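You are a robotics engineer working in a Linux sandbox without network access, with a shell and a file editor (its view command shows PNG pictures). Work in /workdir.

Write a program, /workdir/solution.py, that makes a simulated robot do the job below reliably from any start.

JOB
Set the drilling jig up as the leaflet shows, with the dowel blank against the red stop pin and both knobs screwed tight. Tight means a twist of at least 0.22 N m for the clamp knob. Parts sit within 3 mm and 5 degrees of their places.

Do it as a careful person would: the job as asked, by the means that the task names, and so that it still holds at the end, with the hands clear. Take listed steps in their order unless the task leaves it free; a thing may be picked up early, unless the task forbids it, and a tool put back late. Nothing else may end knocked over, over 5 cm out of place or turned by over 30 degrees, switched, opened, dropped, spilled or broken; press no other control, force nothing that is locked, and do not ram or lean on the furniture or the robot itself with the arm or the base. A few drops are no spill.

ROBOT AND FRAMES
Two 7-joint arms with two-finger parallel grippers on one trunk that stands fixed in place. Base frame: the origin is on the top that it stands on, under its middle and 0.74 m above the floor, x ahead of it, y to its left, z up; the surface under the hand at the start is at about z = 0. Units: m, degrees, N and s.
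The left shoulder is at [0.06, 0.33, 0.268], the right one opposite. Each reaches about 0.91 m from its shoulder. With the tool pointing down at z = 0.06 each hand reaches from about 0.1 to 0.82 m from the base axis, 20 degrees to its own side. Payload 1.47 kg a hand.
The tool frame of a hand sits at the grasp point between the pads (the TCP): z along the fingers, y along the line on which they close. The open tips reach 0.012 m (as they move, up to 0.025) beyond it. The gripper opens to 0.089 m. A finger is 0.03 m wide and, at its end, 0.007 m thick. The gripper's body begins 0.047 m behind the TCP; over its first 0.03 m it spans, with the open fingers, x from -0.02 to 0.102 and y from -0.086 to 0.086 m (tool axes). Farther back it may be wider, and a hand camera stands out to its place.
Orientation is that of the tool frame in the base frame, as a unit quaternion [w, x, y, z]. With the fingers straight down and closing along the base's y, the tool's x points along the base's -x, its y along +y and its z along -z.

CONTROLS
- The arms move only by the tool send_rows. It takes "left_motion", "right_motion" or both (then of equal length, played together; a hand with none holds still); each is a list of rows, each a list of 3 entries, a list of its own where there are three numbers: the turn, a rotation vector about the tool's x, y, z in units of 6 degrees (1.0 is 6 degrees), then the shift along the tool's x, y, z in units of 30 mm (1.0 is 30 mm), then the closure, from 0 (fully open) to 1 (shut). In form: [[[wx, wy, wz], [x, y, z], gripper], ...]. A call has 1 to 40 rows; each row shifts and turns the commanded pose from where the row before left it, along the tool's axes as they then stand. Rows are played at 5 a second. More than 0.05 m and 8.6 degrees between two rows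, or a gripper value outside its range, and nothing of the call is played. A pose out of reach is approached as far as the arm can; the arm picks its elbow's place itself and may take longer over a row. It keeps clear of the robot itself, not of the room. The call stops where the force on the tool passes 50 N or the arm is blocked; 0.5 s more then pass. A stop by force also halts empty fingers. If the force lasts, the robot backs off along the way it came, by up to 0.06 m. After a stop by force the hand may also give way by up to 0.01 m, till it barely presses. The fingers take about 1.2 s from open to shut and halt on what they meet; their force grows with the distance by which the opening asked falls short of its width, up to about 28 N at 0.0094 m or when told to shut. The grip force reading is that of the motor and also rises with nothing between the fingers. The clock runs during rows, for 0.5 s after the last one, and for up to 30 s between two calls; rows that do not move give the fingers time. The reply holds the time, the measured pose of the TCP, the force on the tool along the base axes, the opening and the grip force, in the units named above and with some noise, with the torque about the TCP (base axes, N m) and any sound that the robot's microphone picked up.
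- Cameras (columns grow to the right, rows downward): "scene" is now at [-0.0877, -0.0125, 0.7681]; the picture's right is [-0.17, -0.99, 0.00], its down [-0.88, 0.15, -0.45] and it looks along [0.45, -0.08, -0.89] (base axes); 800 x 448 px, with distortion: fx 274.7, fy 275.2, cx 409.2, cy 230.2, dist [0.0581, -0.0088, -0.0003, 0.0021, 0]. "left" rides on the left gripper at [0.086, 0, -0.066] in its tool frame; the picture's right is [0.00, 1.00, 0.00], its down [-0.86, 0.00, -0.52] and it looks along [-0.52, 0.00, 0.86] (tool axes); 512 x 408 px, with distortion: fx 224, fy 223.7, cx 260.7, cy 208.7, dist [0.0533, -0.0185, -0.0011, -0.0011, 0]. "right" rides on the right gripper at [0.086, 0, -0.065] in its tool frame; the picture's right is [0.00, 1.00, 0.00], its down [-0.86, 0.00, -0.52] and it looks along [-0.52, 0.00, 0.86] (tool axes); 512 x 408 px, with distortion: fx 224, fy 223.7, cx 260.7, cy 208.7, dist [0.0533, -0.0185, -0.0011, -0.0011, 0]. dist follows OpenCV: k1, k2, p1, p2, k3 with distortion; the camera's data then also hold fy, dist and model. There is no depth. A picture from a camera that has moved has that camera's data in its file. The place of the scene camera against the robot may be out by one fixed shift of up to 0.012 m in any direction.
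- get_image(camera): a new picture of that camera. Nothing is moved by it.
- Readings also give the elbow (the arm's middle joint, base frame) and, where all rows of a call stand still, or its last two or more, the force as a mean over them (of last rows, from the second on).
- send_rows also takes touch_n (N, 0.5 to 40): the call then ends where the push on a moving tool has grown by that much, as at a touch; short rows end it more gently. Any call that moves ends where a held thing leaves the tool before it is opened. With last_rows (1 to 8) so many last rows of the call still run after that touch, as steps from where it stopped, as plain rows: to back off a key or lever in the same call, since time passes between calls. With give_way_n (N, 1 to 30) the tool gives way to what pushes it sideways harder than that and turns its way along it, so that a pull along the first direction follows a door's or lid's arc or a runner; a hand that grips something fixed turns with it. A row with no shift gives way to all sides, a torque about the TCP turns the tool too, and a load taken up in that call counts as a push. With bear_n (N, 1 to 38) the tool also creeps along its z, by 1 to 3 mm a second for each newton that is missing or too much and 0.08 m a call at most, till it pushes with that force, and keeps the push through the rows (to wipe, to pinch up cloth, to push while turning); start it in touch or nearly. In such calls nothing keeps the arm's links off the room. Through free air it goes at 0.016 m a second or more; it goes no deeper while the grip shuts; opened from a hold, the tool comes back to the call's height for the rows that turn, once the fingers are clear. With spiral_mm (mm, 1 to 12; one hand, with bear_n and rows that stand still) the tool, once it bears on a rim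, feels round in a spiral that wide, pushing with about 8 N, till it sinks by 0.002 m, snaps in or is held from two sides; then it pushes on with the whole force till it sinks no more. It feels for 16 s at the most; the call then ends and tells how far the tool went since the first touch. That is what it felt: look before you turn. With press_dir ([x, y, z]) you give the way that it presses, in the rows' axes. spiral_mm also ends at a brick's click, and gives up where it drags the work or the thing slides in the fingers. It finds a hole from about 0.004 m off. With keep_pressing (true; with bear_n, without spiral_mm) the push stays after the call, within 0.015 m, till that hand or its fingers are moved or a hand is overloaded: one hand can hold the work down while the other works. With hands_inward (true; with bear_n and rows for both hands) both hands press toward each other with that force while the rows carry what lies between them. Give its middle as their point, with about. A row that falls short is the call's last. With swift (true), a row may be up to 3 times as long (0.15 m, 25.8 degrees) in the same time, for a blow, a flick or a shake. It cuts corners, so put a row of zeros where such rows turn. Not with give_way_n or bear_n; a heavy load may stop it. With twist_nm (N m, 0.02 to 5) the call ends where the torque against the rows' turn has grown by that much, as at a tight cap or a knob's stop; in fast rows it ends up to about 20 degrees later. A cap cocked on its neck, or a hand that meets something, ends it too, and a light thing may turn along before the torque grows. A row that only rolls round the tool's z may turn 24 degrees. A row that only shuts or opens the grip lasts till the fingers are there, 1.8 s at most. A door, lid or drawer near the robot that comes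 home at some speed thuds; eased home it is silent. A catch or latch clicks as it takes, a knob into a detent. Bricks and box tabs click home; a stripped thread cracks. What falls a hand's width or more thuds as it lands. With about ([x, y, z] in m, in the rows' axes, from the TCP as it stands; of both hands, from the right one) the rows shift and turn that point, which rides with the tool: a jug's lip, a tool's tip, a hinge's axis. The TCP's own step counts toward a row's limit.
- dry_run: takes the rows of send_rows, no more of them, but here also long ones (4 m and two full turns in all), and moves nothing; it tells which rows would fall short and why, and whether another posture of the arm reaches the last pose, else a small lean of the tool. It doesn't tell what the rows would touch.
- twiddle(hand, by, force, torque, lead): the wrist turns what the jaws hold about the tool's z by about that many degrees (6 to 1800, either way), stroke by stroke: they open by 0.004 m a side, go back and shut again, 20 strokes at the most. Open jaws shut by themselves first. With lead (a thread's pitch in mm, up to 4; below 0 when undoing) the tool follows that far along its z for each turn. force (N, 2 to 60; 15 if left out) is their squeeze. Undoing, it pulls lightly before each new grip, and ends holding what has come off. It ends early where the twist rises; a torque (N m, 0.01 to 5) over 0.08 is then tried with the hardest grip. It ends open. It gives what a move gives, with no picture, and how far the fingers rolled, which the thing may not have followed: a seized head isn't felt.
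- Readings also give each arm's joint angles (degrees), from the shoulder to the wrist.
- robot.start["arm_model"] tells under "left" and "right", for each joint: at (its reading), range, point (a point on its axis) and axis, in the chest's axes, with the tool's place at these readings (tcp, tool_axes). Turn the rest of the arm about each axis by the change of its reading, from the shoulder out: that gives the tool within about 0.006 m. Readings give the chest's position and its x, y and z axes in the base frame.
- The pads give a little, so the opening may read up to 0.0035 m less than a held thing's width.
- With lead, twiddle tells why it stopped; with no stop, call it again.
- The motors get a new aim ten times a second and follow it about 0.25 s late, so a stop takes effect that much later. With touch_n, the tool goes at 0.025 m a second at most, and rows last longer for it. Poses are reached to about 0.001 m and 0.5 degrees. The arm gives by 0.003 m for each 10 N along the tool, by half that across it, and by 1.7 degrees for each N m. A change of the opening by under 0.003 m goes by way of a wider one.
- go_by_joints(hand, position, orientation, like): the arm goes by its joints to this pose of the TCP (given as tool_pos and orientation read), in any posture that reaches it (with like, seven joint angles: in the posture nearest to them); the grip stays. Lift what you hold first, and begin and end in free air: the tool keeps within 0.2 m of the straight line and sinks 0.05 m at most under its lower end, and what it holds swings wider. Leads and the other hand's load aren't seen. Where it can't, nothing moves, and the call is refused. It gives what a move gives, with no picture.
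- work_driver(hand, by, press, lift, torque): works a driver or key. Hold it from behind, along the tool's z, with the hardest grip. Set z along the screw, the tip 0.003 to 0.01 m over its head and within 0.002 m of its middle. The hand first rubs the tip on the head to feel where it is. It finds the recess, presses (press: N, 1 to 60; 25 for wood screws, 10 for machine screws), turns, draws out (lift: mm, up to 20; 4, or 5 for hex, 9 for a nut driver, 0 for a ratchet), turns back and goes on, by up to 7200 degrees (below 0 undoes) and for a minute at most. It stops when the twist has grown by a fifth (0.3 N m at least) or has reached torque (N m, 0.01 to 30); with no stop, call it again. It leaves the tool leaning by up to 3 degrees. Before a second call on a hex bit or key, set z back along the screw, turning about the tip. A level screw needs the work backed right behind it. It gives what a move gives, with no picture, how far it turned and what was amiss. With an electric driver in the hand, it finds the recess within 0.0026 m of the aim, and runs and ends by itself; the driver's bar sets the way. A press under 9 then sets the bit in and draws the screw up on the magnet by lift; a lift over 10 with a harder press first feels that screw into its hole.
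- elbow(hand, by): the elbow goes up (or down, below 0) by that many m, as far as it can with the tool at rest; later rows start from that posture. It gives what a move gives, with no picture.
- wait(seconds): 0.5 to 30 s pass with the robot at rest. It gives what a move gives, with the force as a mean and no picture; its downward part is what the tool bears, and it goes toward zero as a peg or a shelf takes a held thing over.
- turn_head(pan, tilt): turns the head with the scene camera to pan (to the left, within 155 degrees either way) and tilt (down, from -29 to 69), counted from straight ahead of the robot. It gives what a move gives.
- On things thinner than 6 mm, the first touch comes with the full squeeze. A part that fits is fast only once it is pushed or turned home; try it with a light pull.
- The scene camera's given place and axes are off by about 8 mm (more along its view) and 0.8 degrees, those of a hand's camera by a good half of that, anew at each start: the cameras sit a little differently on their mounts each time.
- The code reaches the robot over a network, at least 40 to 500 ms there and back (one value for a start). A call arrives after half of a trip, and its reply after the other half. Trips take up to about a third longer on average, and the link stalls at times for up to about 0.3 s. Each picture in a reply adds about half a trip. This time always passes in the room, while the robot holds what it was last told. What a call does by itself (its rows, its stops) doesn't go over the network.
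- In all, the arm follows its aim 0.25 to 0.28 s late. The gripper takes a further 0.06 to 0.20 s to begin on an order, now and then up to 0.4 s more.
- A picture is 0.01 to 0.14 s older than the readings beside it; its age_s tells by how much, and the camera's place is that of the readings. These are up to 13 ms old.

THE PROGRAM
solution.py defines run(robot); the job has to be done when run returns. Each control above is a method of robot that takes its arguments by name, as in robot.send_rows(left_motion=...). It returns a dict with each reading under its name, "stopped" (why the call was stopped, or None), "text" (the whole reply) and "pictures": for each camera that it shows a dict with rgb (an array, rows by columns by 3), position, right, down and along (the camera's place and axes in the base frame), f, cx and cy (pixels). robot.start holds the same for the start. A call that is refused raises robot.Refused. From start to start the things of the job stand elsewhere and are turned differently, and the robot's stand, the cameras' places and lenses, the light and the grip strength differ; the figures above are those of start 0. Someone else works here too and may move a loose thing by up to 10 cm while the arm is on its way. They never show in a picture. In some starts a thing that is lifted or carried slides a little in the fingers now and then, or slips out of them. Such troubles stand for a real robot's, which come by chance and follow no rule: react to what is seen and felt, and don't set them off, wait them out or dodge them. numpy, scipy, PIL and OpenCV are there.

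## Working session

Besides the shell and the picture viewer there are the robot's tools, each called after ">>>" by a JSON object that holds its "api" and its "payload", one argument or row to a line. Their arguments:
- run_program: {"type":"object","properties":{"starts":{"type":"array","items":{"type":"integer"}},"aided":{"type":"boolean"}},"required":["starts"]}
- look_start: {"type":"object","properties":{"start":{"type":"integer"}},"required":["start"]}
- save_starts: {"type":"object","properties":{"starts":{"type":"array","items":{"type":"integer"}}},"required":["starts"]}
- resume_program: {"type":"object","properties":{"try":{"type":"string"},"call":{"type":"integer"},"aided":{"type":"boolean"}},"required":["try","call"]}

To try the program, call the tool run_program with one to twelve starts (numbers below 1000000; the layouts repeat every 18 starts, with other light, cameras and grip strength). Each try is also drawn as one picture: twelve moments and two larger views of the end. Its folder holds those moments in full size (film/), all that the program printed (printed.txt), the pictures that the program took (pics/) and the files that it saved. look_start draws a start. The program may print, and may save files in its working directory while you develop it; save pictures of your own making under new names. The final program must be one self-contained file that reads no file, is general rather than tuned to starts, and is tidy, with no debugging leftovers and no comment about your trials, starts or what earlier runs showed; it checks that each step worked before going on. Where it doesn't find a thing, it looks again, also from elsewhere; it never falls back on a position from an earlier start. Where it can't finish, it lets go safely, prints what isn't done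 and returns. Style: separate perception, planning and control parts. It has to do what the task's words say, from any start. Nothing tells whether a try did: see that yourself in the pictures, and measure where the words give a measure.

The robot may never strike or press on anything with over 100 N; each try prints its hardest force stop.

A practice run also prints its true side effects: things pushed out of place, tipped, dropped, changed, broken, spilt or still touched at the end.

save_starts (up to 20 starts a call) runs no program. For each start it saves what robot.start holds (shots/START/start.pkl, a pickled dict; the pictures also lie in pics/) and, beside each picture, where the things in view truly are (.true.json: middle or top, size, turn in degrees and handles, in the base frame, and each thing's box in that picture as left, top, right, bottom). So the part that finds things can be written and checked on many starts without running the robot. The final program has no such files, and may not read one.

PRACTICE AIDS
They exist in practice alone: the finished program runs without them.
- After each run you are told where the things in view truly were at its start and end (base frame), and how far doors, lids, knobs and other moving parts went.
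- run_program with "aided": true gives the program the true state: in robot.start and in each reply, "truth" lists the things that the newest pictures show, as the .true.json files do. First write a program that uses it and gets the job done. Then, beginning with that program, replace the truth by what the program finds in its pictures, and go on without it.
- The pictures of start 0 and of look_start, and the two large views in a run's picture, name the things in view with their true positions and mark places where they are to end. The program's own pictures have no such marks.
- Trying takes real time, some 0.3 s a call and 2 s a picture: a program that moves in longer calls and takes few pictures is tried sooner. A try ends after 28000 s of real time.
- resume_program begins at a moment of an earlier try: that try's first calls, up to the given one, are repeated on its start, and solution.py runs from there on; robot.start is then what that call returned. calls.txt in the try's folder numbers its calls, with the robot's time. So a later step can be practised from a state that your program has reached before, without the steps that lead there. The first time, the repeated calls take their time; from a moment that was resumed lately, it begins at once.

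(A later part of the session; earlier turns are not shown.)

```bash
cd /workdir && cat src/a_head.py src/b_shape.py src/c_parts.py
```

```text
"""Sets the drilling jig up as its leaflet shows and screws both clamp knobs tight.

Geometry:    frames, and the shapes of the kit's parts.
Perception:  finds the jig, the loose parts and the room in the hands' pictures, by fitting the shapes' edges.
Planning:    arm postures, grasps and paths that keep clear of the room.
Control:     guarded moves of one hand.
The job:     the leaflet's steps, each one checked before the next begins.

Units are metres, radians and newtons. A pose is a 4 x 4 matrix in the robot's base frame unless stated.
"""
import itertools
from contextlib import suppress
from dataclasses import dataclass
from functools import cached_property

import cv2
import numpy as np
from scipy import ndimage
from scipy.optimize import least_squares
from scipy.spatial.transform import Rotation

MM = 0.001
DEG = np.pi / 180
UP = np.array([0.0, 0.0, 1.0])


# ======================================================================================================================
# Geometry
# ======================================================================================================================

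def wrap(angle, period=2 * np.pi):
    return (angle + period / 2) % period - period / 2


def rot_x(angle):
    return Rotation.from_rotvec([angle, 0, 0]).as_matrix()


def rot_y(angle):
    c, s = np.cos(angle), np.sin(angle)
    o = np.zeros_like(c)
    return np.stack([c, o, s, o, o + 1, o, -s, o, c], -1).reshape(np.shape(angle) + (3, 3))


def rot_z(angle):
    c, s = np.cos(angle), np.sin(angle)
    o = np.zeros_like(c)
    return np.stack([c, -s, o, s, c, o, o, o, o + 1], -1).reshape(np.shape(angle) + (3, 3))


def pose(position=(0, 0, 0), rotation=None):
    result = np.eye(4)
    result[:3, 3] = position
    if rotation is not None:
        result[:3, :3] = rotation
    return result


def upright(x=0.0, y=0.0, z=0.0, yaw=0.0):
    return pose((x, y, z), rot_z(yaw))


def hanging(position, yaw):
    """The tool with its fingers straight down and its x axis (the camera's side) heading along yaw."""
    return pose(position, rot_z(yaw) @ np.diag([1.0, -1.0, -1.0]))


def nudge(values):
    """The pose for a shift and a rotation vector."""
    return pose(values[:3], Rotation.from_rotvec(values[3:]).as_matrix())


def inverse(frame):
    return pose(-frame[:3, :3].T @ frame[:3, 3], frame[:3, :3].T)


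def shifted(frame, shift):
    return pose(frame[:3, 3] + shift, frame[:3, :3])


def carry(frame, points):
    return np.asarray(points) @ frame[:3, :3].T + frame[:3, 3]


def yaw_of(frame):
    return np.arctan2(frame[1, 0], frame[0, 0])


def tilt_of(frame):
    return np.arccos(np.clip(frame[2, 2], -1, 1))


def separation(first, second):
    """The distance and the angle between two poses."""
    return (np.linalg.norm(first[:3, 3] - second[:3, 3]),
            Rotation.from_matrix(first[:3, :3].T @ second[:3, :3]).magnitude())


def circle(radius, count):
    angles = np.arange(count) * 2 * np.pi / count
    return np.reshape(radius, (-1, 1)) * np.c_[np.cos(angles), np.sin(angles)]


def rectangle(x0, x1, y0, y1):
    return np.array([[x0, y0], [x1, y0], [x1, y1], [x0, y1]], float)


def at_height(outline, z):
    return np.c_[outline, np.full(len(outline), z)]


def table_grid(x_range, y_range, step, z=0.0):
    """Points on a level, with rows along x and columns along y."""
    x, y = np.meshgrid(np.arange(*x_range, step), np.arange(*y_range, step), indexing="ij")
    return np.dstack([x, y, np.full(x.shape, z)])


class Shape:
    """A rigid thing as the edges that show in a picture and the convex solids that hide them. Built in millimetres."""

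    def __init__(self, spacing=3.0):
        self.spacing = spacing
        self.points = np.zeros((0, 3))
        self.tangents = np.zeros((0, 3))
        self.rods = []
        self.solids = []
        self.hulls = []

    @property
    def corners(self):
        return np.vstack(self.hulls)

    def _add(self, points, tangents):
        self.points = np.vstack([self.points, points * MM])
        self.tangents = np.vstack([self.tangents, tangents / np.linalg.norm(tangents, axis=1, keepdims=True)])

    def _along(self, start, end):
        length = np.linalg.norm(np.subtract(end, start))
        margin = min(1.5 / length, 0.4)
        share = np.linspace(margin, 1 - margin, max(2, round(length / self.spacing)))
        return start + share[:, None] * np.subtract(end, start)

    def line(self, start, end):
        points = self._along(start, end)
        self._add(points, np.tile(np.subtract(end, start), (len(points), 1)))

    def loop(self, corners):
        for start, end in zip(corners, np.roll(corners, -1, 0)):
            self.line(start, end)

    def curve(self, points):
        self._add(points, np.roll(points, -1, 0) - np.roll(points, 1, 0))

    def ring(self, x, y, z, radius, count=28):
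        self.curve(at_height(circle(radius, count) + (x, y), z))

    def solid(self, near, far):
        """The convex prism between two like polygons."""
        corners = np.vstack([near, far]) * MM
        axis = far[0] - near[0]
        normals = np.vstack([np.cross(np.roll(near, -1, 0) - near, axis), axis, -axis])
        normals /= np.linalg.norm(normals, axis=1, keepdims=True)
        anchors = np.vstack([near, far[:1], near[:1]]) * MM
        normals *= np.sign(np.sum(normals * (anchors - corners.mean(0)), 1))[:, None]
        self.solids.append((normals, np.sum(normals * anchors, 1)))
        self.hulls.append(corners)

    def block(self, outline, z0, z1):
        self.solid(at_height(outline, z0), at_height(outline, z1))

    def prism(self, near, far):
        """The edges of the prism between two like polygons, but for those of the near one."""
        self.loop(far)
        for start, end in zip(near, far):
            self.line(start, end)

    def rod(self, start, end, radius):
        """A round bar, whose outline depends on where it is seen from."""
        axis = np.subtract(end, start) / np.linalg.norm(np.subtract(end, start))
        across = np.cross(axis, (0, 1, 0))
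        section = circle(radius, 16) @ np.array([across, np.cross(axis, across)])
        self.solid(start + section, end + section)
        self.rods.append((self._along(start, end) * MM, axis, radius * MM))

    def edges(self, eye):
        """Points on the edges and outlines that face the eye, and their directions."""
        points, tangents = [self.points], [self.tangents]
        for centres, axis, radius in self.rods:
            toward = eye - centres[0] - axis * ((eye - centres[0]) @ axis)
            reach = max(np.linalg.norm(toward), 1.01 * radius)
            for side in (1, -1):
                sideways = side * np.sqrt(reach ** 2 - radius ** 2) * np.cross(axis, toward)
                points.append(centres + radius * (radius * toward + sideways) / reach ** 2)
                tangents.append(np.tile(axis, (len(centres), 1)))
        points, tangents = np.vstack(points), np.vstack(tangents)
        seen = ~self.hides(points, eye, -0.2 * MM)
        return points[seen], tangents[seen]

    def hides(self, points, eye, growth):
        """Which points lie in or behind the solids, grown by a margin."""
        hidden = np.zeros(len(points), bool)
        for normals, offsets in self.solids:
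            closing = (eye - points) @ normals.T
            closing[np.abs(closing) < 1e-12] = 1e-12
            share = (offsets + growth - points @ normals.T) / closing
            hidden |= np.where(closing < 0, share, 0).max(1) < np.where(closing > 0, share, 1).min(1)
        return hidden



# The jig's frame has its origin on the table under the base's middle, and x toward the cradle's end.
PLATE_TOP, POCKET_FLOOR, POST_TOP, STUD_TOP, SOCKET_TOP = 17.75, 10.0, 60.65, 100.2, 26.4
CLAMP_X, STUD_Y, BUSHING_X, CRADLE_X, SOCKET_X = -46.3, 52.9, 19.0, 107.2, -122.3
THREAD_START, PITCH = 98.0, 1.25


def base_shape():
    shape, plate = Shape(5), rectangle(-147, 147, -71.5, 71.5)
    shape.prism(at_height(plate, 0), at_height(plate, PLATE_TOP))
    shape.block(plate, 0, PLATE_TOP)
    for x, half in ((CLAMP_X, 42.7), (CRADLE_X, 15.6)):
        shape.loop(at_height(rectangle(x - half, x + half, -25.6, 25.6), PLATE_TOP))
    for side in (1, -1):
        post = rectangle(-17.6, 17.6, -15.7, 15.7) + (CLAMP_X, side * STUD_Y)
        shape.prism(at_height(post, PLATE_TOP), at_height(post, POST_TOP))
        shape.block(post, PLATE_TOP, POST_TOP)
        shape.rod((CLAMP_X, side * STUD_Y, POST_TOP), (CLAMP_X, side * STUD_Y, STUD_TOP - 0.5), 3.9)
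        shape.ring(CLAMP_X, side * STUD_Y, STUD_TOP, 3.0, 12)
        for end in (1, -1):
            shape.ring(end * 132.2, side * 56.9, 18.1, 4.1, 12)
    shape.ring(SOCKET_X, 0, SOCKET_TOP, 10.7)
    shape.ring(SOCKET_X, 0, SOCKET_TOP, 6.45, 20)
    shape.block(circle(10.7, 12) + (SOCKET_X, 0), PLATE_TOP, SOCKET_TOP)
    return shape


def vee_shape(half_length):
    shape = Shape()
    profile = np.array([(-24.9, 0), (24.9, 0), (24.9, 28.8), (17.2, 28.8), (0, 11.7), (-17.2, 28.8), (-24.9, 28.8)])
    flank = np.array([(-2, 0), (24.9, 0), (24.9, 28.8), (17.2, 28.8), (-2, 9.7)])

    def ends(outline):
        return [np.c_[np.full(len(outline), x), outline] for x in (-half_length, half_length)]

    shape.prism(*ends(profile))
    shape.loop(ends(profile)[0])
    for side in (1, -1):
        shape.solid(*ends(flank * (side, 1)))
    return shape


def bridge_shape():
    shape = Shape()
    half = np.array([(39.8, -20), (39.8, 20), (18, 20), (18, 68.8), (-18, 68.8), (-18, 20)])
    outline = np.vstack([half, -half])
    shape.prism(at_height(outline, 0), at_height(outline, 22))
    shape.block(rectangle(-39.8, 39.8, -20, 20), 0, 22)
    shape.block(rectangle(-18, 18, -68.8, 68.8), 0, 22)
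    for side in (1, -1):
        shape.ring(side * BUSHING_X, 0, 22, 11.1)
        shape.ring(0, side * STUD_Y, 22, 4.4, 16)
    return shape


def knob_shape():
    shape = Shape()
    lobes = circle(15.33 + 1.36 * np.cos(6 * np.arange(48) * 2 * np.pi / 48), 48)
    shape.curve(at_height(lobes, 17.6))
    shape.curve(at_height(lobes, 3))
    shape.ring(0, 0, 17.6, 6.1, 20)
    shape.ring(0, 0, 17.6, 4.0, 16)
    shape.block(lobes[::8], 3, 17.6)
    shape.block(circle(6.1, 8), 0, 3)
    return shape


def bushing_shape():
    shape = Shape()
    shape.rod((0, 0, 20.6), (0, 0, 30.3), 13.7)
    shape.rod((0, 0, 0), (0, 0, 20.6), 10.8)
    shape.ring(0, 0, 30.3, 13.7, 36)
    shape.ring(0, 0, 30.8, 8.5)
    shape.ring(0, 0, 20.6, 13.7)
    shape.ring(0, 0, 0.8, 10.8)
    return shape


def washer_shape():
    shape = Shape()
    shape.ring(0, 0, 7.6, 12.85, 36)
    shape.ring(0, 0, 0, 12.7, 36)
    shape.ring(0, 0, 7.6, 4.8, 20)
    shape.block(circle(12.7, 24), 0, 7.6)
    return shape


def pin_shape():
    shape = Shape(2)
    shape.rod((0, 0, 36.1), (0, 0, 56.2), 5.9)
    shape.rod((0, 0, 0), (0, 0, 36.1), 5.9)
    shape.ring(0, 0, 56.2, 6.1, 20)
    shape.ring(0, 0, 36.1, 5.9, 20)
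    return shape


def dowel_shape():
    shape = Shape(6)
    shape.rod((-127, 0, 16), (127, 0, 16), 16)
    for x in (-127, 127):
        shape.curve(np.c_[np.full(32, x), circle(16, 32) + (0, 16)])
    return shape


def box_shape(x, y, z):
    shape = Shape()
    shape.prism(*(at_height(rectangle(-x / 2, x / 2, -y / 2, y / 2), level) for level in (0, z)))
    shape.block(rectangle(-x / 2, x / 2, -y / 2, y / 2), 0, z)
    return shape


def leaflet_shape():
    """A standing leaflet, from the middle of its foot, with x into its face."""
    shape = Shape(12)
    left, right = (np.array([(0, y, 0), (195, y, 0), (150, y, 265), (140, y, 265)], float) for y in (210, -210))
    shape.loop(np.array([left[0], left[3], right[3], right[0]]))
    shape.solid(left, right)
    return shape


def stand_shape():
    """The robot's own stand: its turntable, the plate on it, the pole that bears the head, and the arms' flanges."""
    shape = Shape()
    for y in (330, -330):
        shape.block(circle(65, 16) + (60, y), 0, 10)
    shape.block(circle(64, 12) + (-5, 0), 0, 90)
    shape.block(rectangle(-60, 87, -32, 32), 0, 117)
    shape.rod((-10, 0, 110), (-160, 0, 740), 24)
    return shape


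FULL_GAP = 0.0887


def finger_shape(gap):
    """The fingers and their links at this opening, in the tool's frame."""
    shape, half, tip = Shape(), gap / 2 / MM, tip_reach(gap) / MM
    for side in (1, -1):
        shape.block(rectangle(-15, 15, side * half, side * (half + 13)), tip - 50, tip)
        shape.block(rectangle(-16, 16, side * (half - 10), side * (half + 45)), -90, tip - 48)
    return shape


def tip_reach(gap):
    """How far the fingertips lie beyond the grasp point at this opening."""
    return np.interp(gap, [0.0, 0.012, 0.03, 0.053, 0.07, 0.089], [0.025, 0.025, 0.0243, 0.0215, 0.018, 0.012])


BASE, LEAFLET, STAND = base_shape(), leaflet_shape(), stand_shape()


@dataclass(frozen=True)
class Pinch:
    """A way to hold a part, in its own frame (mm and degrees)."""
    contact: tuple  # the point midway between the pads
    floor: float    # how low the fingertips may reach when the part is in the jig
    heading: float  # of the tool's x axis
    width: float
    cost: float = 0.0

    def axes(self, lean):
        """The tool's axes when it leans so far (degrees) about its closing axis."""
        return hanging((0, 0, 0), self.heading * DEG)[:3, :3] @ rot_y(lean * DEG)


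@dataclass(frozen=True, eq=False)
class Kind:
    """A sort of part. Its frame has the origin under its middle, as it stands in the jig."""
    name: str
    shape: Shape
    colour: str
    marks: list          # points (mm) that show in its colour from any side
    period: float        # the turn about z (degrees) that leaves it looking the same; 0 if any does
    pinches: tuple = ()
    tumbles: tuple = ()  # the turns about x and y (degrees) in which it may come to rest after a fall
    perch: float = 0.0   # how high (mm) its holder keeps it above the table
    sure: float = 0.42   # the likeness from which a fit is believed
    steepest: float = 180.0  # the most (degrees) by which its z can tilt before it looks like a less tilted part

    @cached_property
    def middle(self):
        return (self.shape.corners.min(0) + self.shape.corners.max(0)) / 2

    def turned(self, frame, rotation):
        """The pose after a turn, given in the part's own axes, about its middle."""
        return frame @ pose(self.middle, rotation) @ pose(-self.middle)

    def squared(self, frame):
        """Of the poses that look like this one, that with z uppermost and, if the part is round, with y level."""
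        if self.steepest == 90 and frame[2, 2] < 0:
            frame = self.turned(frame, rot_y(np.pi))
        x, y, z = np.round(frame[2, :3], 6) + 0.0
        if self is DOWEL:
            return self.turned(frame, rot_x(np.arctan2(-y, z)))
        return frame if self.period else self.turned(frame, rot_z(np.arctan2(y, x)))

    def lying(self, tumble=(0, 0), level=0.0):
        """The part's pose when it rests on a level in this tumble, with its middle over the origin."""
        frame = nudge(np.r_[0, 0, 0, np.array(tumble) * DEG, 0])
        corners = carry(frame, self.shape.corners)
        return shifted(frame, np.r_[-(corners.min(0) + corners.max(0))[:2] / 2, level - corners[:, 2].min()])


def mirrored(x, y, z):
    return [(x, y, z), (-x, y, z), (x, -y, z), (-x, -y, z)]


BLOCK_TUMBLES = ((90, 0), (0, 90), (180, 0))
JIG = Kind("base", BASE, "brown", mirrored(60, 40, 17), 360)
PIN_STAND = Kind("pin stand", box_shape(40, 40, 16), "pale wood", mirrored(13, 13, 12), 90)
BACKER = Kind("backer", vee_shape(41.8), "pale wood", mirrored(25, 15, 18), 180,
              (Pinch((0, 0, 14), 9.5, 90, 83.6), Pinch((0, 0, 18), 10, 0, 49.8, 1)), BLOCK_TUMBLES)
CRADLE = Kind("tail cradle", vee_shape(14.9), "teal", mirrored(6, 16, 18), 180,
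              (Pinch((0, 0, 18), 11, 0, 49.8), Pinch((0, 0, 14), 9.5, 90, 29.8, 0.5)), BLOCK_TUMBLES)
PIN = Kind("stop pin", pin_shape(), "red", [(0, 0, z) for z in (44, 48, 52)], 0,
           (Pinch((0, 0, 48), 36, 0, 11.8),), ((0, 90),), perch=4, steepest=125)
DOWEL = Kind("dowel blank", dowel_shape(), "pale wood", [(x, 0, 16) for x in (-110, -30, 30, 110)], 180,
             (Pinch((7, 0, 16), 8, 0, 32), Pinch((7, 0, 16), 8, 180, 32)), perch=12, sure=0.5, steepest=30)
BRIDGE = Kind("guide bridge", bridge_shape(), "pale wood", mirrored(10, 35, 11) + mirrored(34, 14, 11), 180,
              (Pinch((0, 0, 13), 4, 90, 79.6), Pinch((0, 38, 13), 4, 90, 36, 3), Pinch((0, 38, 13), 4, -90, 36, 3),
               Pinch((35, 0, 13), 4, 0, 40, 5), Pinch((35, 0, 13), 4, 180, 40, 5)), steepest=90)
BUSHING = Kind("drill bushing", bushing_shape(), "grey", mirrored(7, 7, 26), 0,
               (Pinch((0, 0, 27), 22, 0, 27.4),), ((0, 83), (0, 180)))
WASHER = Kind("washer", washer_shape(), "grey", mirrored(6, 6, 6), 0, (Pinch((0, 0, 6), 1.3, 0, 26),),
              sure=0.55, steepest=90)
KNOB = Kind("clamp knob", knob_shape(), "grey", mirrored(8, 8, 11), 60,
            (Pinch((0, 0, 12), 4, 0, 34), Pinch((0, 0, 12), 4, 30, 34)), ((0, 90), (0, 180)), sure=0.48)
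DOWEL_REST = box_shape(174, 46, 12)


@dataclass(eq=False)
class Part:
    """One part of the kit, with its seat in the jig's frame (mm) and the height at which it meets what guides it."""
    kind: Kind
    seat: tuple
    entry: float
    frame: np.ndarray = None  # its pose, if it is known
    trail: np.ndarray = None  # else a point near which it should be
    seated: bool = False
    tight: bool = False

    @property
    def done(self):
        return self.tight if self.kind is KNOB else self.seated

    def lose(self, trail):
        self.frame, self.trail, self.seated = None, trail, False


def kit():
    """The parts in the order of the leaflet's steps."""
    dowel_foot = POCKET_FLOOR + 11.7 + 16 * (np.sqrt(2) - 1)
    bridge_foot = max(dowel_foot + 32, POST_TOP)
    bridge_top = bridge_foot + 22
    return [Part(BACKER, (CLAMP_X, 0, POCKET_FLOOR), PLATE_TOP),
            Part(CRADLE, (CRADLE_X, 0, POCKET_FLOOR), PLATE_TOP),
            Part(PIN, (SOCKET_X, 0, 10), SOCKET_TOP),
            Part(DOWEL, (SOCKET_X + 5.9 + 127, 0, dowel_foot), dowel_foot + 6),
            Part(BRIDGE, (CLAMP_X, 0, bridge_foot), STUD_TOP),
            *(Part(BUSHING, (CLAMP_X + x, 0, bridge_top - 19.7), bridge_top) for x in (-BUSHING_X, BUSHING_X)),
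            *(Part(WASHER, (CLAMP_X, y, bridge_top), STUD_TOP) for y in (-STUD_Y, STUD_Y)),
            *(Part(KNOB, (CLAMP_X, y, bridge_top + 7.8), STUD_TOP) for y in (-STUD_Y, STUD_Y))]
```

```bash
cd /workdir && cat src/d_view.py src/e_fit.py src/f_find.py
```

```text
# ======================================================================================================================
# Perception
# ======================================================================================================================

class Camera:
    """A lens, and where it sits on its tool."""

    def __init__(self, picture, tool):
        self.focal = np.array([picture["f"], picture.get("fy", picture["f"])])
        self.centre = np.array([picture["cx"], picture["cy"]])
        self.distortion = np.array(picture.get("dist", np.zeros(5)), float)
        axes = np.c_[picture["right"], picture["down"], picture["along"]]
        self.mount = inverse(tool) @ pose(picture["position"], Rotation.from_matrix(axes).as_matrix())

    def project(self, points):
        """The pixels of points in the camera's frame; those behind it land far outside the picture."""
        flat = points[..., :2] / np.maximum(points[..., 2:], 1e-4)
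        x, y = flat[..., 0], flat[..., 1]
        k1, k2, p1, p2, k3 = self.distortion
        r2 = np.minimum(x * x + y * y, 3.5)
        gain = 1 + r2 * (k1 + r2 * (k2 + r2 * k3))
        bent = np.stack([x * gain + 2 * p1 * x * y + p2 * (r2 + 2 * x * x),
                         y * gain + p1 * (r2 + 2 * y * y) + 2 * p2 * x * y], -1)
        return np.where(points[..., 2:] > 1e-4, np.clip(bent * self.focal + self.centre, -9e3, 9e3), -9e3)


class View:
    """One picture, with the pose of the tool that took it and the shapes and balls that may block its sight."""

    def __init__(self, rgb, camera, tool, blockers=(), balls=np.zeros((0, 4))):
        self.rgb = np.asarray(rgb, np.float32)
        self.smooth = cv2.GaussianBlur(self.rgb, (0, 0), 0.7)
        self.camera, self.tool, self.blockers, self.balls = camera, tool, list(blockers), balls
        self._slopes = {}

    @property
    def eye(self):
        return self.tool @ self.camera.mount

    @cached_property
    def tones(self):
        """For each pixel its redness and yellowness, counted from the table's grey, and its brightness."""
        red, green, blue = np.moveaxis(np.log(self.smooth + 8), 2, 0)
        tones = np.dstack([red - green, green - blue, (red + green + blue) / 3])
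        table = table_grid((0, 0.6), (-0.7, 0.5), 0.01).reshape(-1, 3)
        seen = sample(tones[..., :2], self.pixels(table[self.shows(table)]))
        tones[..., :2] -= np.median(np.vstack([seen[np.abs(seen - 0.02).max(1) < 0.13], (0, 0)]), 0)
        return tones

    def pixels(self, points):
        return self.camera.project(carry(inverse(self.eye), points))

    def shows(self, points, blockers=()):
        """Which points are inside the picture and not blocked."""
        pixels, eye = self.pixels(points), self.eye[:3, 3]
        seen = np.all((pixels > 3) & (pixels < np.array(self.rgb.shape[1::-1]) - 4), 1)
        rays, centres = points[seen] - eye, self.balls[:, :3] - eye
        lengths = np.linalg.norm(rays, axis=1, keepdims=True)
        nearest = rays @ centres.T / lengths
        pierced = np.sum(centres ** 2, 1) - nearest ** 2 < self.balls[:, 3] ** 2
        seen[seen] = ~np.any(pierced & (nearest > 0) & (nearest < lengths), 1)
        for shape, frame in [*self.blockers, *blockers]:
            back = inverse(frame)
            seen[seen] = ~shape.hides(carry(back, points[seen]), carry(back, eye), 1 * MM)
        return seen

    def edges(self, shape, frame, blockers=()):
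        """The shape's edge points in sight (in its own frame), their pixels and the edges' normals in the picture."""
        points, tangents = shape.edges(carry(inverse(frame), self.eye[:3, 3]))
        seen = self.shows(carry(frame, points), blockers)
        points, tangents = points[seen], tangents[seen]
        pixels = self.pixels(carry(frame, points))
        steps = self.pixels(carry(frame, points + 0.1 * MM * tangents)) - pixels
        normals = steps[:, ::-1] * (1, -1) / (np.linalg.norm(steps, axis=1, keepdims=True) + 1e-12)
        return points, pixels, normals

    def edginess(self, pixels, normals, blur):
        """How clearly the picture has an edge with these normals at these pixels (-1 to 1)."""
        if blur not in self._slopes:
            soft = cv2.GaussianBlur(self.rgb, (0, 0), blur)
            gx, gy = (cv2.Sobel(soft, -1, *order, scale=max(blur, 1) / 8) for order in ((1, 0), (0, 1)))
            xx, xy, yy = (gx * gx).sum(2), (gx * gy).sum(2), (gy * gy).sum(2)
            self._slopes[blur] = np.dstack([xx - yy, 2 * xy]) / (xx + yy + EDGE_CONTRAST ** 2)[..., None]
        slopes = sample(self._slopes[blur], pixels, cv2.INTER_LINEAR)
        nx, ny = normals[..., 0], normals[..., 1]
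        return slopes[..., 0] * (nx * nx - ny * ny) + slopes[..., 1] * 2 * nx * ny

    def contrast(self, pixels, normals):
        """The change of colour per pixel along the normals."""
        first, second = sample(self.smooth, pixels - 0.6 * normals), sample(self.smooth, pixels + 0.6 * normals)
        return np.linalg.norm(second - first, axis=-1) / 1.2

    def nearest_edges(self, pixels, normals, reach):
        """How far along each normal the picture's best edge within reach lies, and how distinct it is (0 to 1)."""
        step = 0.25 if reach < 5 else 0.5
        offsets = np.arange(-reach - step, reach + 1.5 * step, step)
        spots = pixels[:, None] + offsets[:, None] * normals[:, None]
        profile = self.contrast(spots, normals[:, None])
        inner = profile[:, 1:-1]
        peaks = (inner >= profile[:, :-2]) & (inner > profile[:, 2:])
        merit = np.sqrt(inner) * peaks * np.exp(-(offsets[1:-1] / reach) ** 2)
        rows, best = np.arange(len(pixels)), merit.argmax(1) + 1
        before, top, after = profile[rows, best - 1], profile[rows, best], profile[rows, best + 1]
        fine = np.clip((after - before) / np.maximum(4 * top - 2 * before - 2 * after, 1e-6), -0.5, 0.5)
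        return offsets[best] + step * fine, top ** 2 / (top ** 2 + EDGE_CONTRAST ** 2) * (merit.max(1) > 0)


EDGE_CONTRAST = 6.0


def sample(image, pixels, interpolation=cv2.INTER_CUBIC):
    """The image's values at pixels with fractions."""
    flat = np.reshape(pixels, (-1, 2)).astype(np.float32)
    padded = np.zeros((len(flat) // 1024 + 1, 1024, 2), np.float32)
    padded.reshape(-1, 2)[:len(flat)] = flat
    values = cv2.remap(image, padded, None, interpolation, borderMode=cv2.BORDER_REPLICATE)
    return values.reshape((-1,) + image.shape[2:])[:len(flat)].reshape(np.shape(pixels)[:-1] + image.shape[2:])



def fit_edges(views, shape, place, spread, reaches, blockers=()):
    """The values, starting from zero, for which place(values, view) lays the shape's edges on those of the pictures.

    spread is how far each value is expected to stray; the edges are sought within each of the reaches (px) in turn.
    """
    spread = np.maximum(spread, 1e-7)
    values = np.zeros(len(spread))
    for reach in reaches:
        matches = []
        for view in views:
            points, pixels, normals = view.edges(shape, place(values, view), blockers)
            if len(points):
                offsets, clarity = view.nearest_edges(pixels, normals, reach)
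                matches.append((view, points, pixels + offsets[:, None] * normals, normals, clarity))
        if not matches:
            break

        def misses(trial):
            return np.concatenate([np.sum((view.pixels(carry(place(trial, view), points)) - found) * normals, 1)
                                   for view, points, found, normals, _ in matches])

        miss = misses(values)
        slopes = np.stack([(misses(values + 0.01 * step) - miss) / 0.01 for step in np.diag(spread)], 1)
        trust = np.concatenate([match[4] for match in matches])
        change = np.zeros(len(spread))
        for scale in (1.0, 0.6, 0.4, 0.3, 0.3):
            weights = trust / (1 + ((miss + slopes @ change) / (scale * reach)) ** 2) ** 2
            change = -np.linalg.solve(slopes.T @ (weights[:, None] * slopes) + np.eye(len(spread)),
                                      slopes.T @ (weights * miss) + values / spread)
        values = values + change * spread
    return values


def agreement(views, shape, frame, blockers=(), slack=1.5):
    """How well the pictures show the shape at this pose: near 0 for chance, near 1 where all its edges are there."""
    scores = []
    for view in views:
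        _, pixels, normals = view.edges(shape, frame, blockers)
        if len(pixels):
            offsets, _ = view.nearest_edges(pixels, normals, slack)
            edginess = view.edginess(pixels + offsets[:, None] * normals, normals, 0.8)
            scores.extend(edginess * np.exp(-(offsets / slack) ** 2))
    return float(np.sum(scores) / max(len(scores), 0.5 * len(shape.points)))


def search(views, shape, frames, reach, step, blockers=(), keep=3, axes=np.eye(3)[:2]):
    """The poses that best match the pictures among the frames, each slid over a grid along two axes."""
    ticks = np.arange(-round(reach / step), round(reach / step) + 1) * step
    shifts = np.stack(np.meshgrid(ticks, ticks), -1).reshape(-1, 2) @ axes
    found = []
    for frame in frames:
        total, count = np.zeros(len(shifts)), 0
        for view in views:
            points, _, normals = view.edges(shape, frame, blockers)
            some = slice(None, None, len(shape.points) // 150 + 1)
            if len(points):
                distance = np.linalg.norm(frame[:3, 3] - view.eye[:3, 3])
                blur = float(np.clip(round(step * view.camera.focal[0] / distance) / 2, 1, 4))
                pixels = view.pixels(carry(frame, points[some]) + shifts[:, None])
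                total += view.edginess(pixels, normals[some], blur).sum(1)
                count += pixels.shape[1]
        scores = total.reshape(len(ticks), -1) / (count + 20)
        peaks = np.flatnonzero(scores == ndimage.maximum_filter(scores, 3))
        found += [(scores.flat[peak], frame, shifts[peak]) for peak in peaks]
    return [shifted(frame, shift) for _, frame, shift in sorted(found, key=lambda item: -item[0])[:keep]]


def refine(views, shape, frame, spread, blockers=(), reaches=(4, 3, 2, 1.5), axes=np.eye(3)):
    """The pose near the frame that fits the pictures best, and its agreement.

    spread is how far it may stray along, and then about, the axes.
    """
    def place(values, _=None):
        return pose(frame[:3, 3] + values[:3] @ axes, Rotation.from_rotvec(values[3:] @ axes).as_matrix() @ frame[:3, :3])

    best = place(fit_edges(views, shape, place, spread, reaches, blockers))
    return best, agreement(views, shape, best, blockers)


def has_colour(tones, colour):
    red, yellow = tones[..., 0], tones[..., 1]
    (least_red, most_red), (least_yellow, most_yellow) = COLOURS[colour]
    return (red > least_red) & (red < most_red) & (yellow > least_yellow) & (yellow < most_yellow)


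COLOURS = {"brown": ((0.15, 0.45), (0.07, 0.4)), "pale wood": ((-0.06, 0.26), (0.07, 0.42)),
           "teal": ((-2, -0.2), (-0.3, 0.2)), "red": ((0.5, 3), (-0.2, 0.5)), "grey": ((-0.1, 0.12), (-0.1, 0.14))}


def cue(view, colour):
    """Where the picture may show a thing of this colour; on the grey table, grey things show by their edges."""
    coloured = has_colour(view.tones, colour).astype(np.float32)
    if colour != "grey":
        return coloured
    slope = ndimage.gaussian_gradient_magnitude(view.tones[..., 2], 0.8)
    inserts_filled = cv2.erode(cv2.dilate(coloured, np.ones((11, 11))), np.ones((13, 13)))
    return inserts_filled * np.clip(slope / 0.04 - 0.3, 0, 1)


def mosaic(views, grid, value, blockers=(), unseen=0.0):
    """For each point of the grid, the mean of value(view, points) over the views that show it."""
    points = grid.reshape(-1, 3)
    total, count = np.full(len(points), 1e-3 * unseen), np.full(len(points), 1e-3)
    for view in views:
        seen = np.concatenate([view.shows(batch, blockers) for batch in np.array_split(points, 16)])
        total[seen] += value(view, points[seen])
        count += seen
    return (total / count).reshape(grid.shape[:2])


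def peaks(scores, grid, apart, count):
    """The grid's cells with the highest scores above zero, each one a distance apart from the better ones."""
    scores, found = scores.copy(), []
    while len(found) < count and scores.max() > 0:
        found.append(np.unravel_index(scores.argmax(), scores.shape))
        scores[np.linalg.norm(grid - grid[found[-1]], axis=2) < apart] = 0
    return found


def distinct(fits, apart):
    """The poses with their scores, the best first, but for those that lie close to a better one."""
    kept = []
    for frame, score in sorted(fits, key=lambda fit: -fit[1]):
        if all(separation(frame, other)[0] > apart for other, _ in kept):
            kept.append((frame, score))
    return kept


def footprint_filter(shape, frame, step):
    """Weights on a level grid that reward the shape's footprint, and count a margin round it against it."""
    corners = [carry(frame, solid)[:, :2] - frame[:2, 3] for solid in shape.hulls]
    half = int((np.abs(np.vstack(corners)).max() + 12 * MM) / step) + 1
    inside = np.zeros((2 * half + 1,) * 2, np.uint8)
    for solid in corners:
        cv2.fillConvexPoly(inside, cv2.convexHull(np.int32(16 * (solid[:, ::-1] / step + half))), 1, shift=4)
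    beyond = ndimage.distance_transform_edt(1 - inside) * step
    margin = (beyond > 4 * MM) & (beyond <= 12 * MM)
    return np.float32(inside / inside.sum() - 0.6 * margin / margin.sum())


def turn_step(shape):
    """The turn that moves the shape's farthest corner by a few millimetres."""
    return min(6 * MM / np.linalg.norm(shape.corners - shape.corners.mean(0), axis=1).max(), 15 * DEG)


def period_of(kind, frame):
    """The turn about the vertical that leaves a part in this pose looking the same."""
    return kind.period * DEG if abs(frame[2, 2]) > 0.99 else 2 * np.pi


def spots(views, kind, rest, area, count, blockers=()):
    """The likeliest poses of a part in an area by its colour and footprint, with scores; rest has its height and tilt."""
    step = 3 * MM
    grid = table_grid(*area, step, carry(rest, np.array(kind.marks) * MM)[:, 2].mean())
    cues = {view: cue(view, kind.colour) for view in views}
    share = np.float32(mosaic(views, grid, lambda view, points: sample(cues[view], view.pixels(points)), blockers))
    frames = [upright(yaw=yaw) @ rest for yaw in np.arange(0, period_of(kind, rest) + 1e-3, turn_step(kind.shape))]
    scores = np.array([cv2.filter2D(share, -1, footprint_filter(kind.shape, frame, step)) for frame in frames])
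    turns, scores = scores.argmax(0), scores.max(0)
    return [(shifted(frames[turns[cell]], grid[cell] * (1, 1, 0)), scores[cell])
            for cell in peaks(scores - 0.04, grid, 0.02, count)]


def likeness(views, kind, frame, blockers=()):
    """How well the pictures show the part at this pose, in its edges and in its colour (0 to 1)."""
    marks = carry(frame, np.array(kind.marks) * MM)
    tones = np.vstack([sample(view.tones, view.pixels(marks))[view.shows(marks, blockers)] for view in views])
    coloured = np.mean(has_colour(tones, kind.colour)) if len(tones) else 0.5
    return agreement(views, kind.shape, frame, blockers) * min(0.3 + 1.4 * coloured, 1)


def nearest_views(views, points, blockers):
    """The few views that show the points best."""
    merits = {view: view.shows(points, blockers).mean() / np.linalg.norm(view.eye[:3, 3] - points.mean(0))
              for view in views}
    return sorted((view for view in views if merits[view] > 0), key=merits.get)[-4:]


def pinpoint(views, kind, guess, reach, swing, blockers=()):
    """The part's pose within reach and swing of a guess that has its height and tilt, and how like it the pictures are."""
    views = nearest_views(views, carry(guess, np.array(kind.marks) * MM), blockers)
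    if not views:
        return guess, 0.0
    swing, step = min(swing, period_of(kind, guess) / 2), turn_step(kind.shape)
    turns = np.arange(-round(swing / step), round(swing / step) + 1) * step
    frames = [pose(guess[:3, 3], rot_z(turn) @ guess[:3, :3]) for turn in turns]
    grain = np.clip(min(np.linalg.norm(view.eye[:3, 3] - guess[:3, 3]) for view in views) / 100, 1.5 * MM, 3 * MM)
    fits = [refine(views, kind.shape, frame, [3 * MM, 3 * MM, 0, 0, 0, min(swing, 0.1)], blockers, (3, 2, 1.5, 1.5))[0]
            for frame in search(views, kind.shape, frames, reach, grain, blockers)]
    fits = [(frame, likeness(views, kind, frame, blockers)) for frame in fits]
    return max(fits, key=lambda fit: fit[1], default=(guess, 0.0))


def find_in_hand(view, kind, guess, blockers):
    """The pose of a held part, which may have slid or swung between the pads, and how like it the picture is."""
    axes, pads = view.tool[:3, :3].T, carry(view.tool, (0, 0, 0.012))
    frames = [pose(pads) @ nudge(np.r_[0, 0, 0, swing * DEG * axes[1]]) @ pose(-pads) @ guess
              for swing in range(-24, 25, 4)]
    spread = [1.5 * MM, 0.3 * MM, 1.5 * MM, 0.002, 0.02, 0.002]
    fits = []
    for frame in [guess] + search([view], kind.shape, frames, 0.012, 1.5 * MM, blockers, 4, axes[::2]):
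        frame = refine([view], kind.shape, frame, spread, blockers, (4, 3, 2, 1.5, 1.5), axes)[0]
        fits.append((frame, likeness([view], kind, frame, blockers)))
    dbg('   in hand', *[fmt(inverse(guess) @ f) + ' %.2f' % s for f, s in fits[:3]])  #dbg
    best = max(fits, key=lambda fit: fit[1])
    return best if best[1] > fits[0][1] + (0.15 if fits[0][1] > 0.3 else 0.05) else fits[0]


def find_seated(views, kind, seat, blockers):
    """The pose of a part that has been put in its seat, and how like it the pictures are."""
    frame = pinpoint(views, kind, seat, 0.002, np.pi if kind is KNOB else 0, blockers)[0]
    frame = refine(views, kind.shape, frame, [2 * MM] * 3 + [0.03] * 3, blockers)[0]
    return frame, likeness(views, kind, frame, blockers)


def find_parts(views, kind, rest, area, blockers=()):
    """The places in the area that look like the part in this rest, as poses and likenesses, the best first."""
    guesses = spots(views, kind, rest, area, 36 if kind.colour == "grey" else 8, blockers)
    swing = (6 if kind is DOWEL else 60) * DEG
    return distinct([pinpoint(views, kind, guess, 0.015, swing, blockers) for guess, _ in guesses], 0.02)


def attitudes(kind):
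    """Rotations that cover all the ways in which a part can be turned, a coarse step apart."""
    step = min(2.2 * turn_step(kind.shape), 18 * DEG)
    for tilt in np.arange(0, kind.steepest * DEG + step / 2, step):
        for heading in np.linspace(0, 2 * np.pi, round(2 * np.pi * abs(np.sin(tilt)) / step) or 1, endpoint=False):
            for spin in np.arange(0, kind.period * DEG or step, step):
                yield rot_z(heading) @ rot_y(tilt) @ rot_z(spin - heading)


def find_askew(views, kind, middle, blockers):
    """Poses and likenesses of a part that has its middle near a point, in whatever attitude.

    The likenesses are marked down, as so free a fit always suits the pictures a little better.
    """
    frames = [kind.turned(pose(middle - kind.middle), turn) for turn in attitudes(kind)]
    frames = search(views, kind.shape, frames, 0.016, 4 * MM, blockers, min(120, len(frames) // 3))
    frames = [shifted(frame, rise * MM * UP) for frame in frames for rise in (-14, -7, 0, 7, 14)]
    frames = [refine(views, kind.shape, frame, [5 * MM] * 3 + [0.15] * 3, blockers, (5, 4, 3, 2, 1.5, 1.5))[0]
              for frame in search(views, kind.shape, frames, 0.006, 3 * MM, blockers, 30)]
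    return [(kind.squared(frame), likeness(views, kind, frame, blockers) - 0.06) for frame in frames]


def evidence(views, kind, frame, score, blockers):
    """How many of the pictures' edges a fit accounts for; the outline alone may suit several attitudes."""
    edges = sum(len(view.edges(kind.shape, frame, blockers)[0]) for view in views)
    return edges * (score - 0.3) * (1.2 if tilt_of(frame) < 5 * DEG else 1)


def leads(views, kind, area, blockers):
    """The points in the area at which the pictures most suggest the part's middle, the likeliest first."""
    found = [spot for level in np.arange(0, STUD_TOP, 14) * MM
             for spot in spots(views, kind, kind.lying(level=level), area, 8, blockers)]
    return [carry(frame, kind.middle) for frame, _ in distinct(found, 0.03)]


def find_wall(views, base, blockers):
    """The y of the table's edge to the right of the jig and its leaflet, where the wall begins."""
    grid = table_grid((0.1, 0.6), (-1.1, min(base[1, 3] - 0.26, -0.42)), 2 * MM)[::3, ::-1]

    def change(view, points):
        pixels = view.pixels(points)
        along = view.pixels(points + (MM, 0, 0)) - pixels
        return view.contrast(pixels, along[:, ::-1] * (1, -1) / np.linalg.norm(along, axis=1, keepdims=True))

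    edges = []
    for view in views:
        changes = mosaic([view], grid, change, blockers, unseen=-1)
        lines = [y for y, line in zip(grid[0, :, 1], changes.T)
                 if np.sum(line >= 0) > 25 and np.percentile(line[line >= 0], 35) > 4]
        edges += lines[:1]
    dbg('   wall', np.array(edges) / MM)  #dbg
    return float(np.median(edges)) if edges else None


def find_leaflets(views):
    """The leaflets that stand at the back of the table: each shows as a long step from its grey to paper white."""
    step = 4 * MM
    grid = table_grid((0.25, 0.7), (-1.0, 1.0), step)

    def rises(view, points):
        table, paper = (sample(view.tones, view.pixels(points + (x * MM, 0, 0))) for x in (-9, 9))
        return (paper[:, 2] - table[:, 2] > 0.15) & has_colour(paper, "grey")

    foot = ndimage.maximum_filter1d(mosaic(views, grid, rises, unseen=0.3), 3, 0)
    inner, outer = (ndimage.uniform_filter1d(foot, round(width / step), 1) for width in (0.42, 0.54))
    scores = ndimage.gaussian_filter(2 * inner - 0.54 / 0.42 * outer, 1.5)
    feet = grid[(scores == ndimage.maximum_filter(scores, (7, 61))) & (scores > 0.25)]
    frames = [refine(views, LEAFLET, pose(foot), [4 * MM, 10 * MM, 0, 0, 0, 0.02], reaches=(8, 6, 4, 3))[0]
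              for foot in feet]
    fits = distinct([(frame, agreement(views, LEAFLET, frame, slack=3)) for frame in frames], 0.4)
    dbg('   leaflets', [fmt(f)[:13] + ' %.2f' % s for f, s in fits])  #dbg
    return [frame for frame, score in fits if score > 0.45]


def find_base(views):
    """The jig's base, to a centimetre or so."""
    guesses = []
    for spot, _ in spots(views, JIG, np.eye(4), ((0.0, 0.7), (-0.7, 0.5)), 1):
        for end in (0, 180):
            frames = [spot @ upright(yaw=(end + turn) * DEG) for turn in range(-15, 16, 3)]
            guesses += search(views, BASE, frames, 0.06, 0.006)
    best, most = None, 0.4
    for guess in guesses:
        fits = [refine([view], BASE, guess, [0.01] * 3 + [0.005, 0.005, 0.03], reaches=(6, 4, 3, 2)) for view in views]
        frame, score = max(fits, key=lambda fit: fit[1])
        if score > most:
            best, most = upright(*frame[:2, 3], 0, yaw_of(frame)), score
    dbg('   base', best is not None and fmt(best), round(most, 2))  #dbg
    return best


def calibrate(views, base, base_known):
    """Sets the mount of the views' camera so that all of them see the base at one place, which is returned."""
    camera, corners = views[0].camera, BASE.corners[::5]
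    sightings = []
    for view in views:
        guesses = search([view], BASE, [base @ upright(yaw=yaw * DEG) for yaw in (-2, 0, 2)], 0.024, 0.003)
        fits = [refine([view], BASE, guess, [0.005] * 3 + [0.01] * 3, reaches=(6, 4, 3, 2, 1.5)) for guess in guesses]
        frame, score = max(fits, key=lambda fit: fit[1], default=(base, 0))
        dbg('   sighting', fmt(frame), round(score, 2))  #dbg
        if score > 0.35 and len(view.edges(BASE, frame)[0]) > 0.25 * len(BASE.points):
            sightings.append((view, inverse(view.eye) @ frame))
    if len(sightings) < 3:
        return None
    spread = np.array([4 * MM] * 3 + [0.7 * DEG] * 3 + [1e-5 if base_known else 0.02] * 3)

    def moved_base(values):
        return base @ upright(values[6], values[7], 0, values[8])

    def misses(values):
        gaps = [carry(view.eye @ nudge(values[:6]) @ seen, corners) - carry(moved_base(values), corners)
                for view, seen in sightings]
        return np.r_[np.ravel(gaps) / MM, values / spread]

    values = least_squares(misses, np.zeros(9), loss="soft_l1", x_scale=spread).x
    camera.mount, base = camera.mount @ nudge(values[:6]), moved_base(values)
    dbg('   handeye', values[:3] / MM, values[3:6] / DEG, fmt(base))  #dbg
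    views = [view for view, _ in sightings]
    values = fit_edges(views, BASE, lambda trial, view: view.eye @ inverse(view.eye @ nudge(trial[:6])) @ moved_base(trial),
                       spread, (3, 2, 1.5, 1.5))
    camera.mount, base = camera.mount @ nudge(values[:6]), moved_base(values)
    dbg('   joint', values[:3] / MM, values[3:6] / DEG, fmt(base), [round(agreement([v], BASE, base), 2) for v in views])  #dbg
    return base if agreement(views, BASE, base) > 0.4 else None
```

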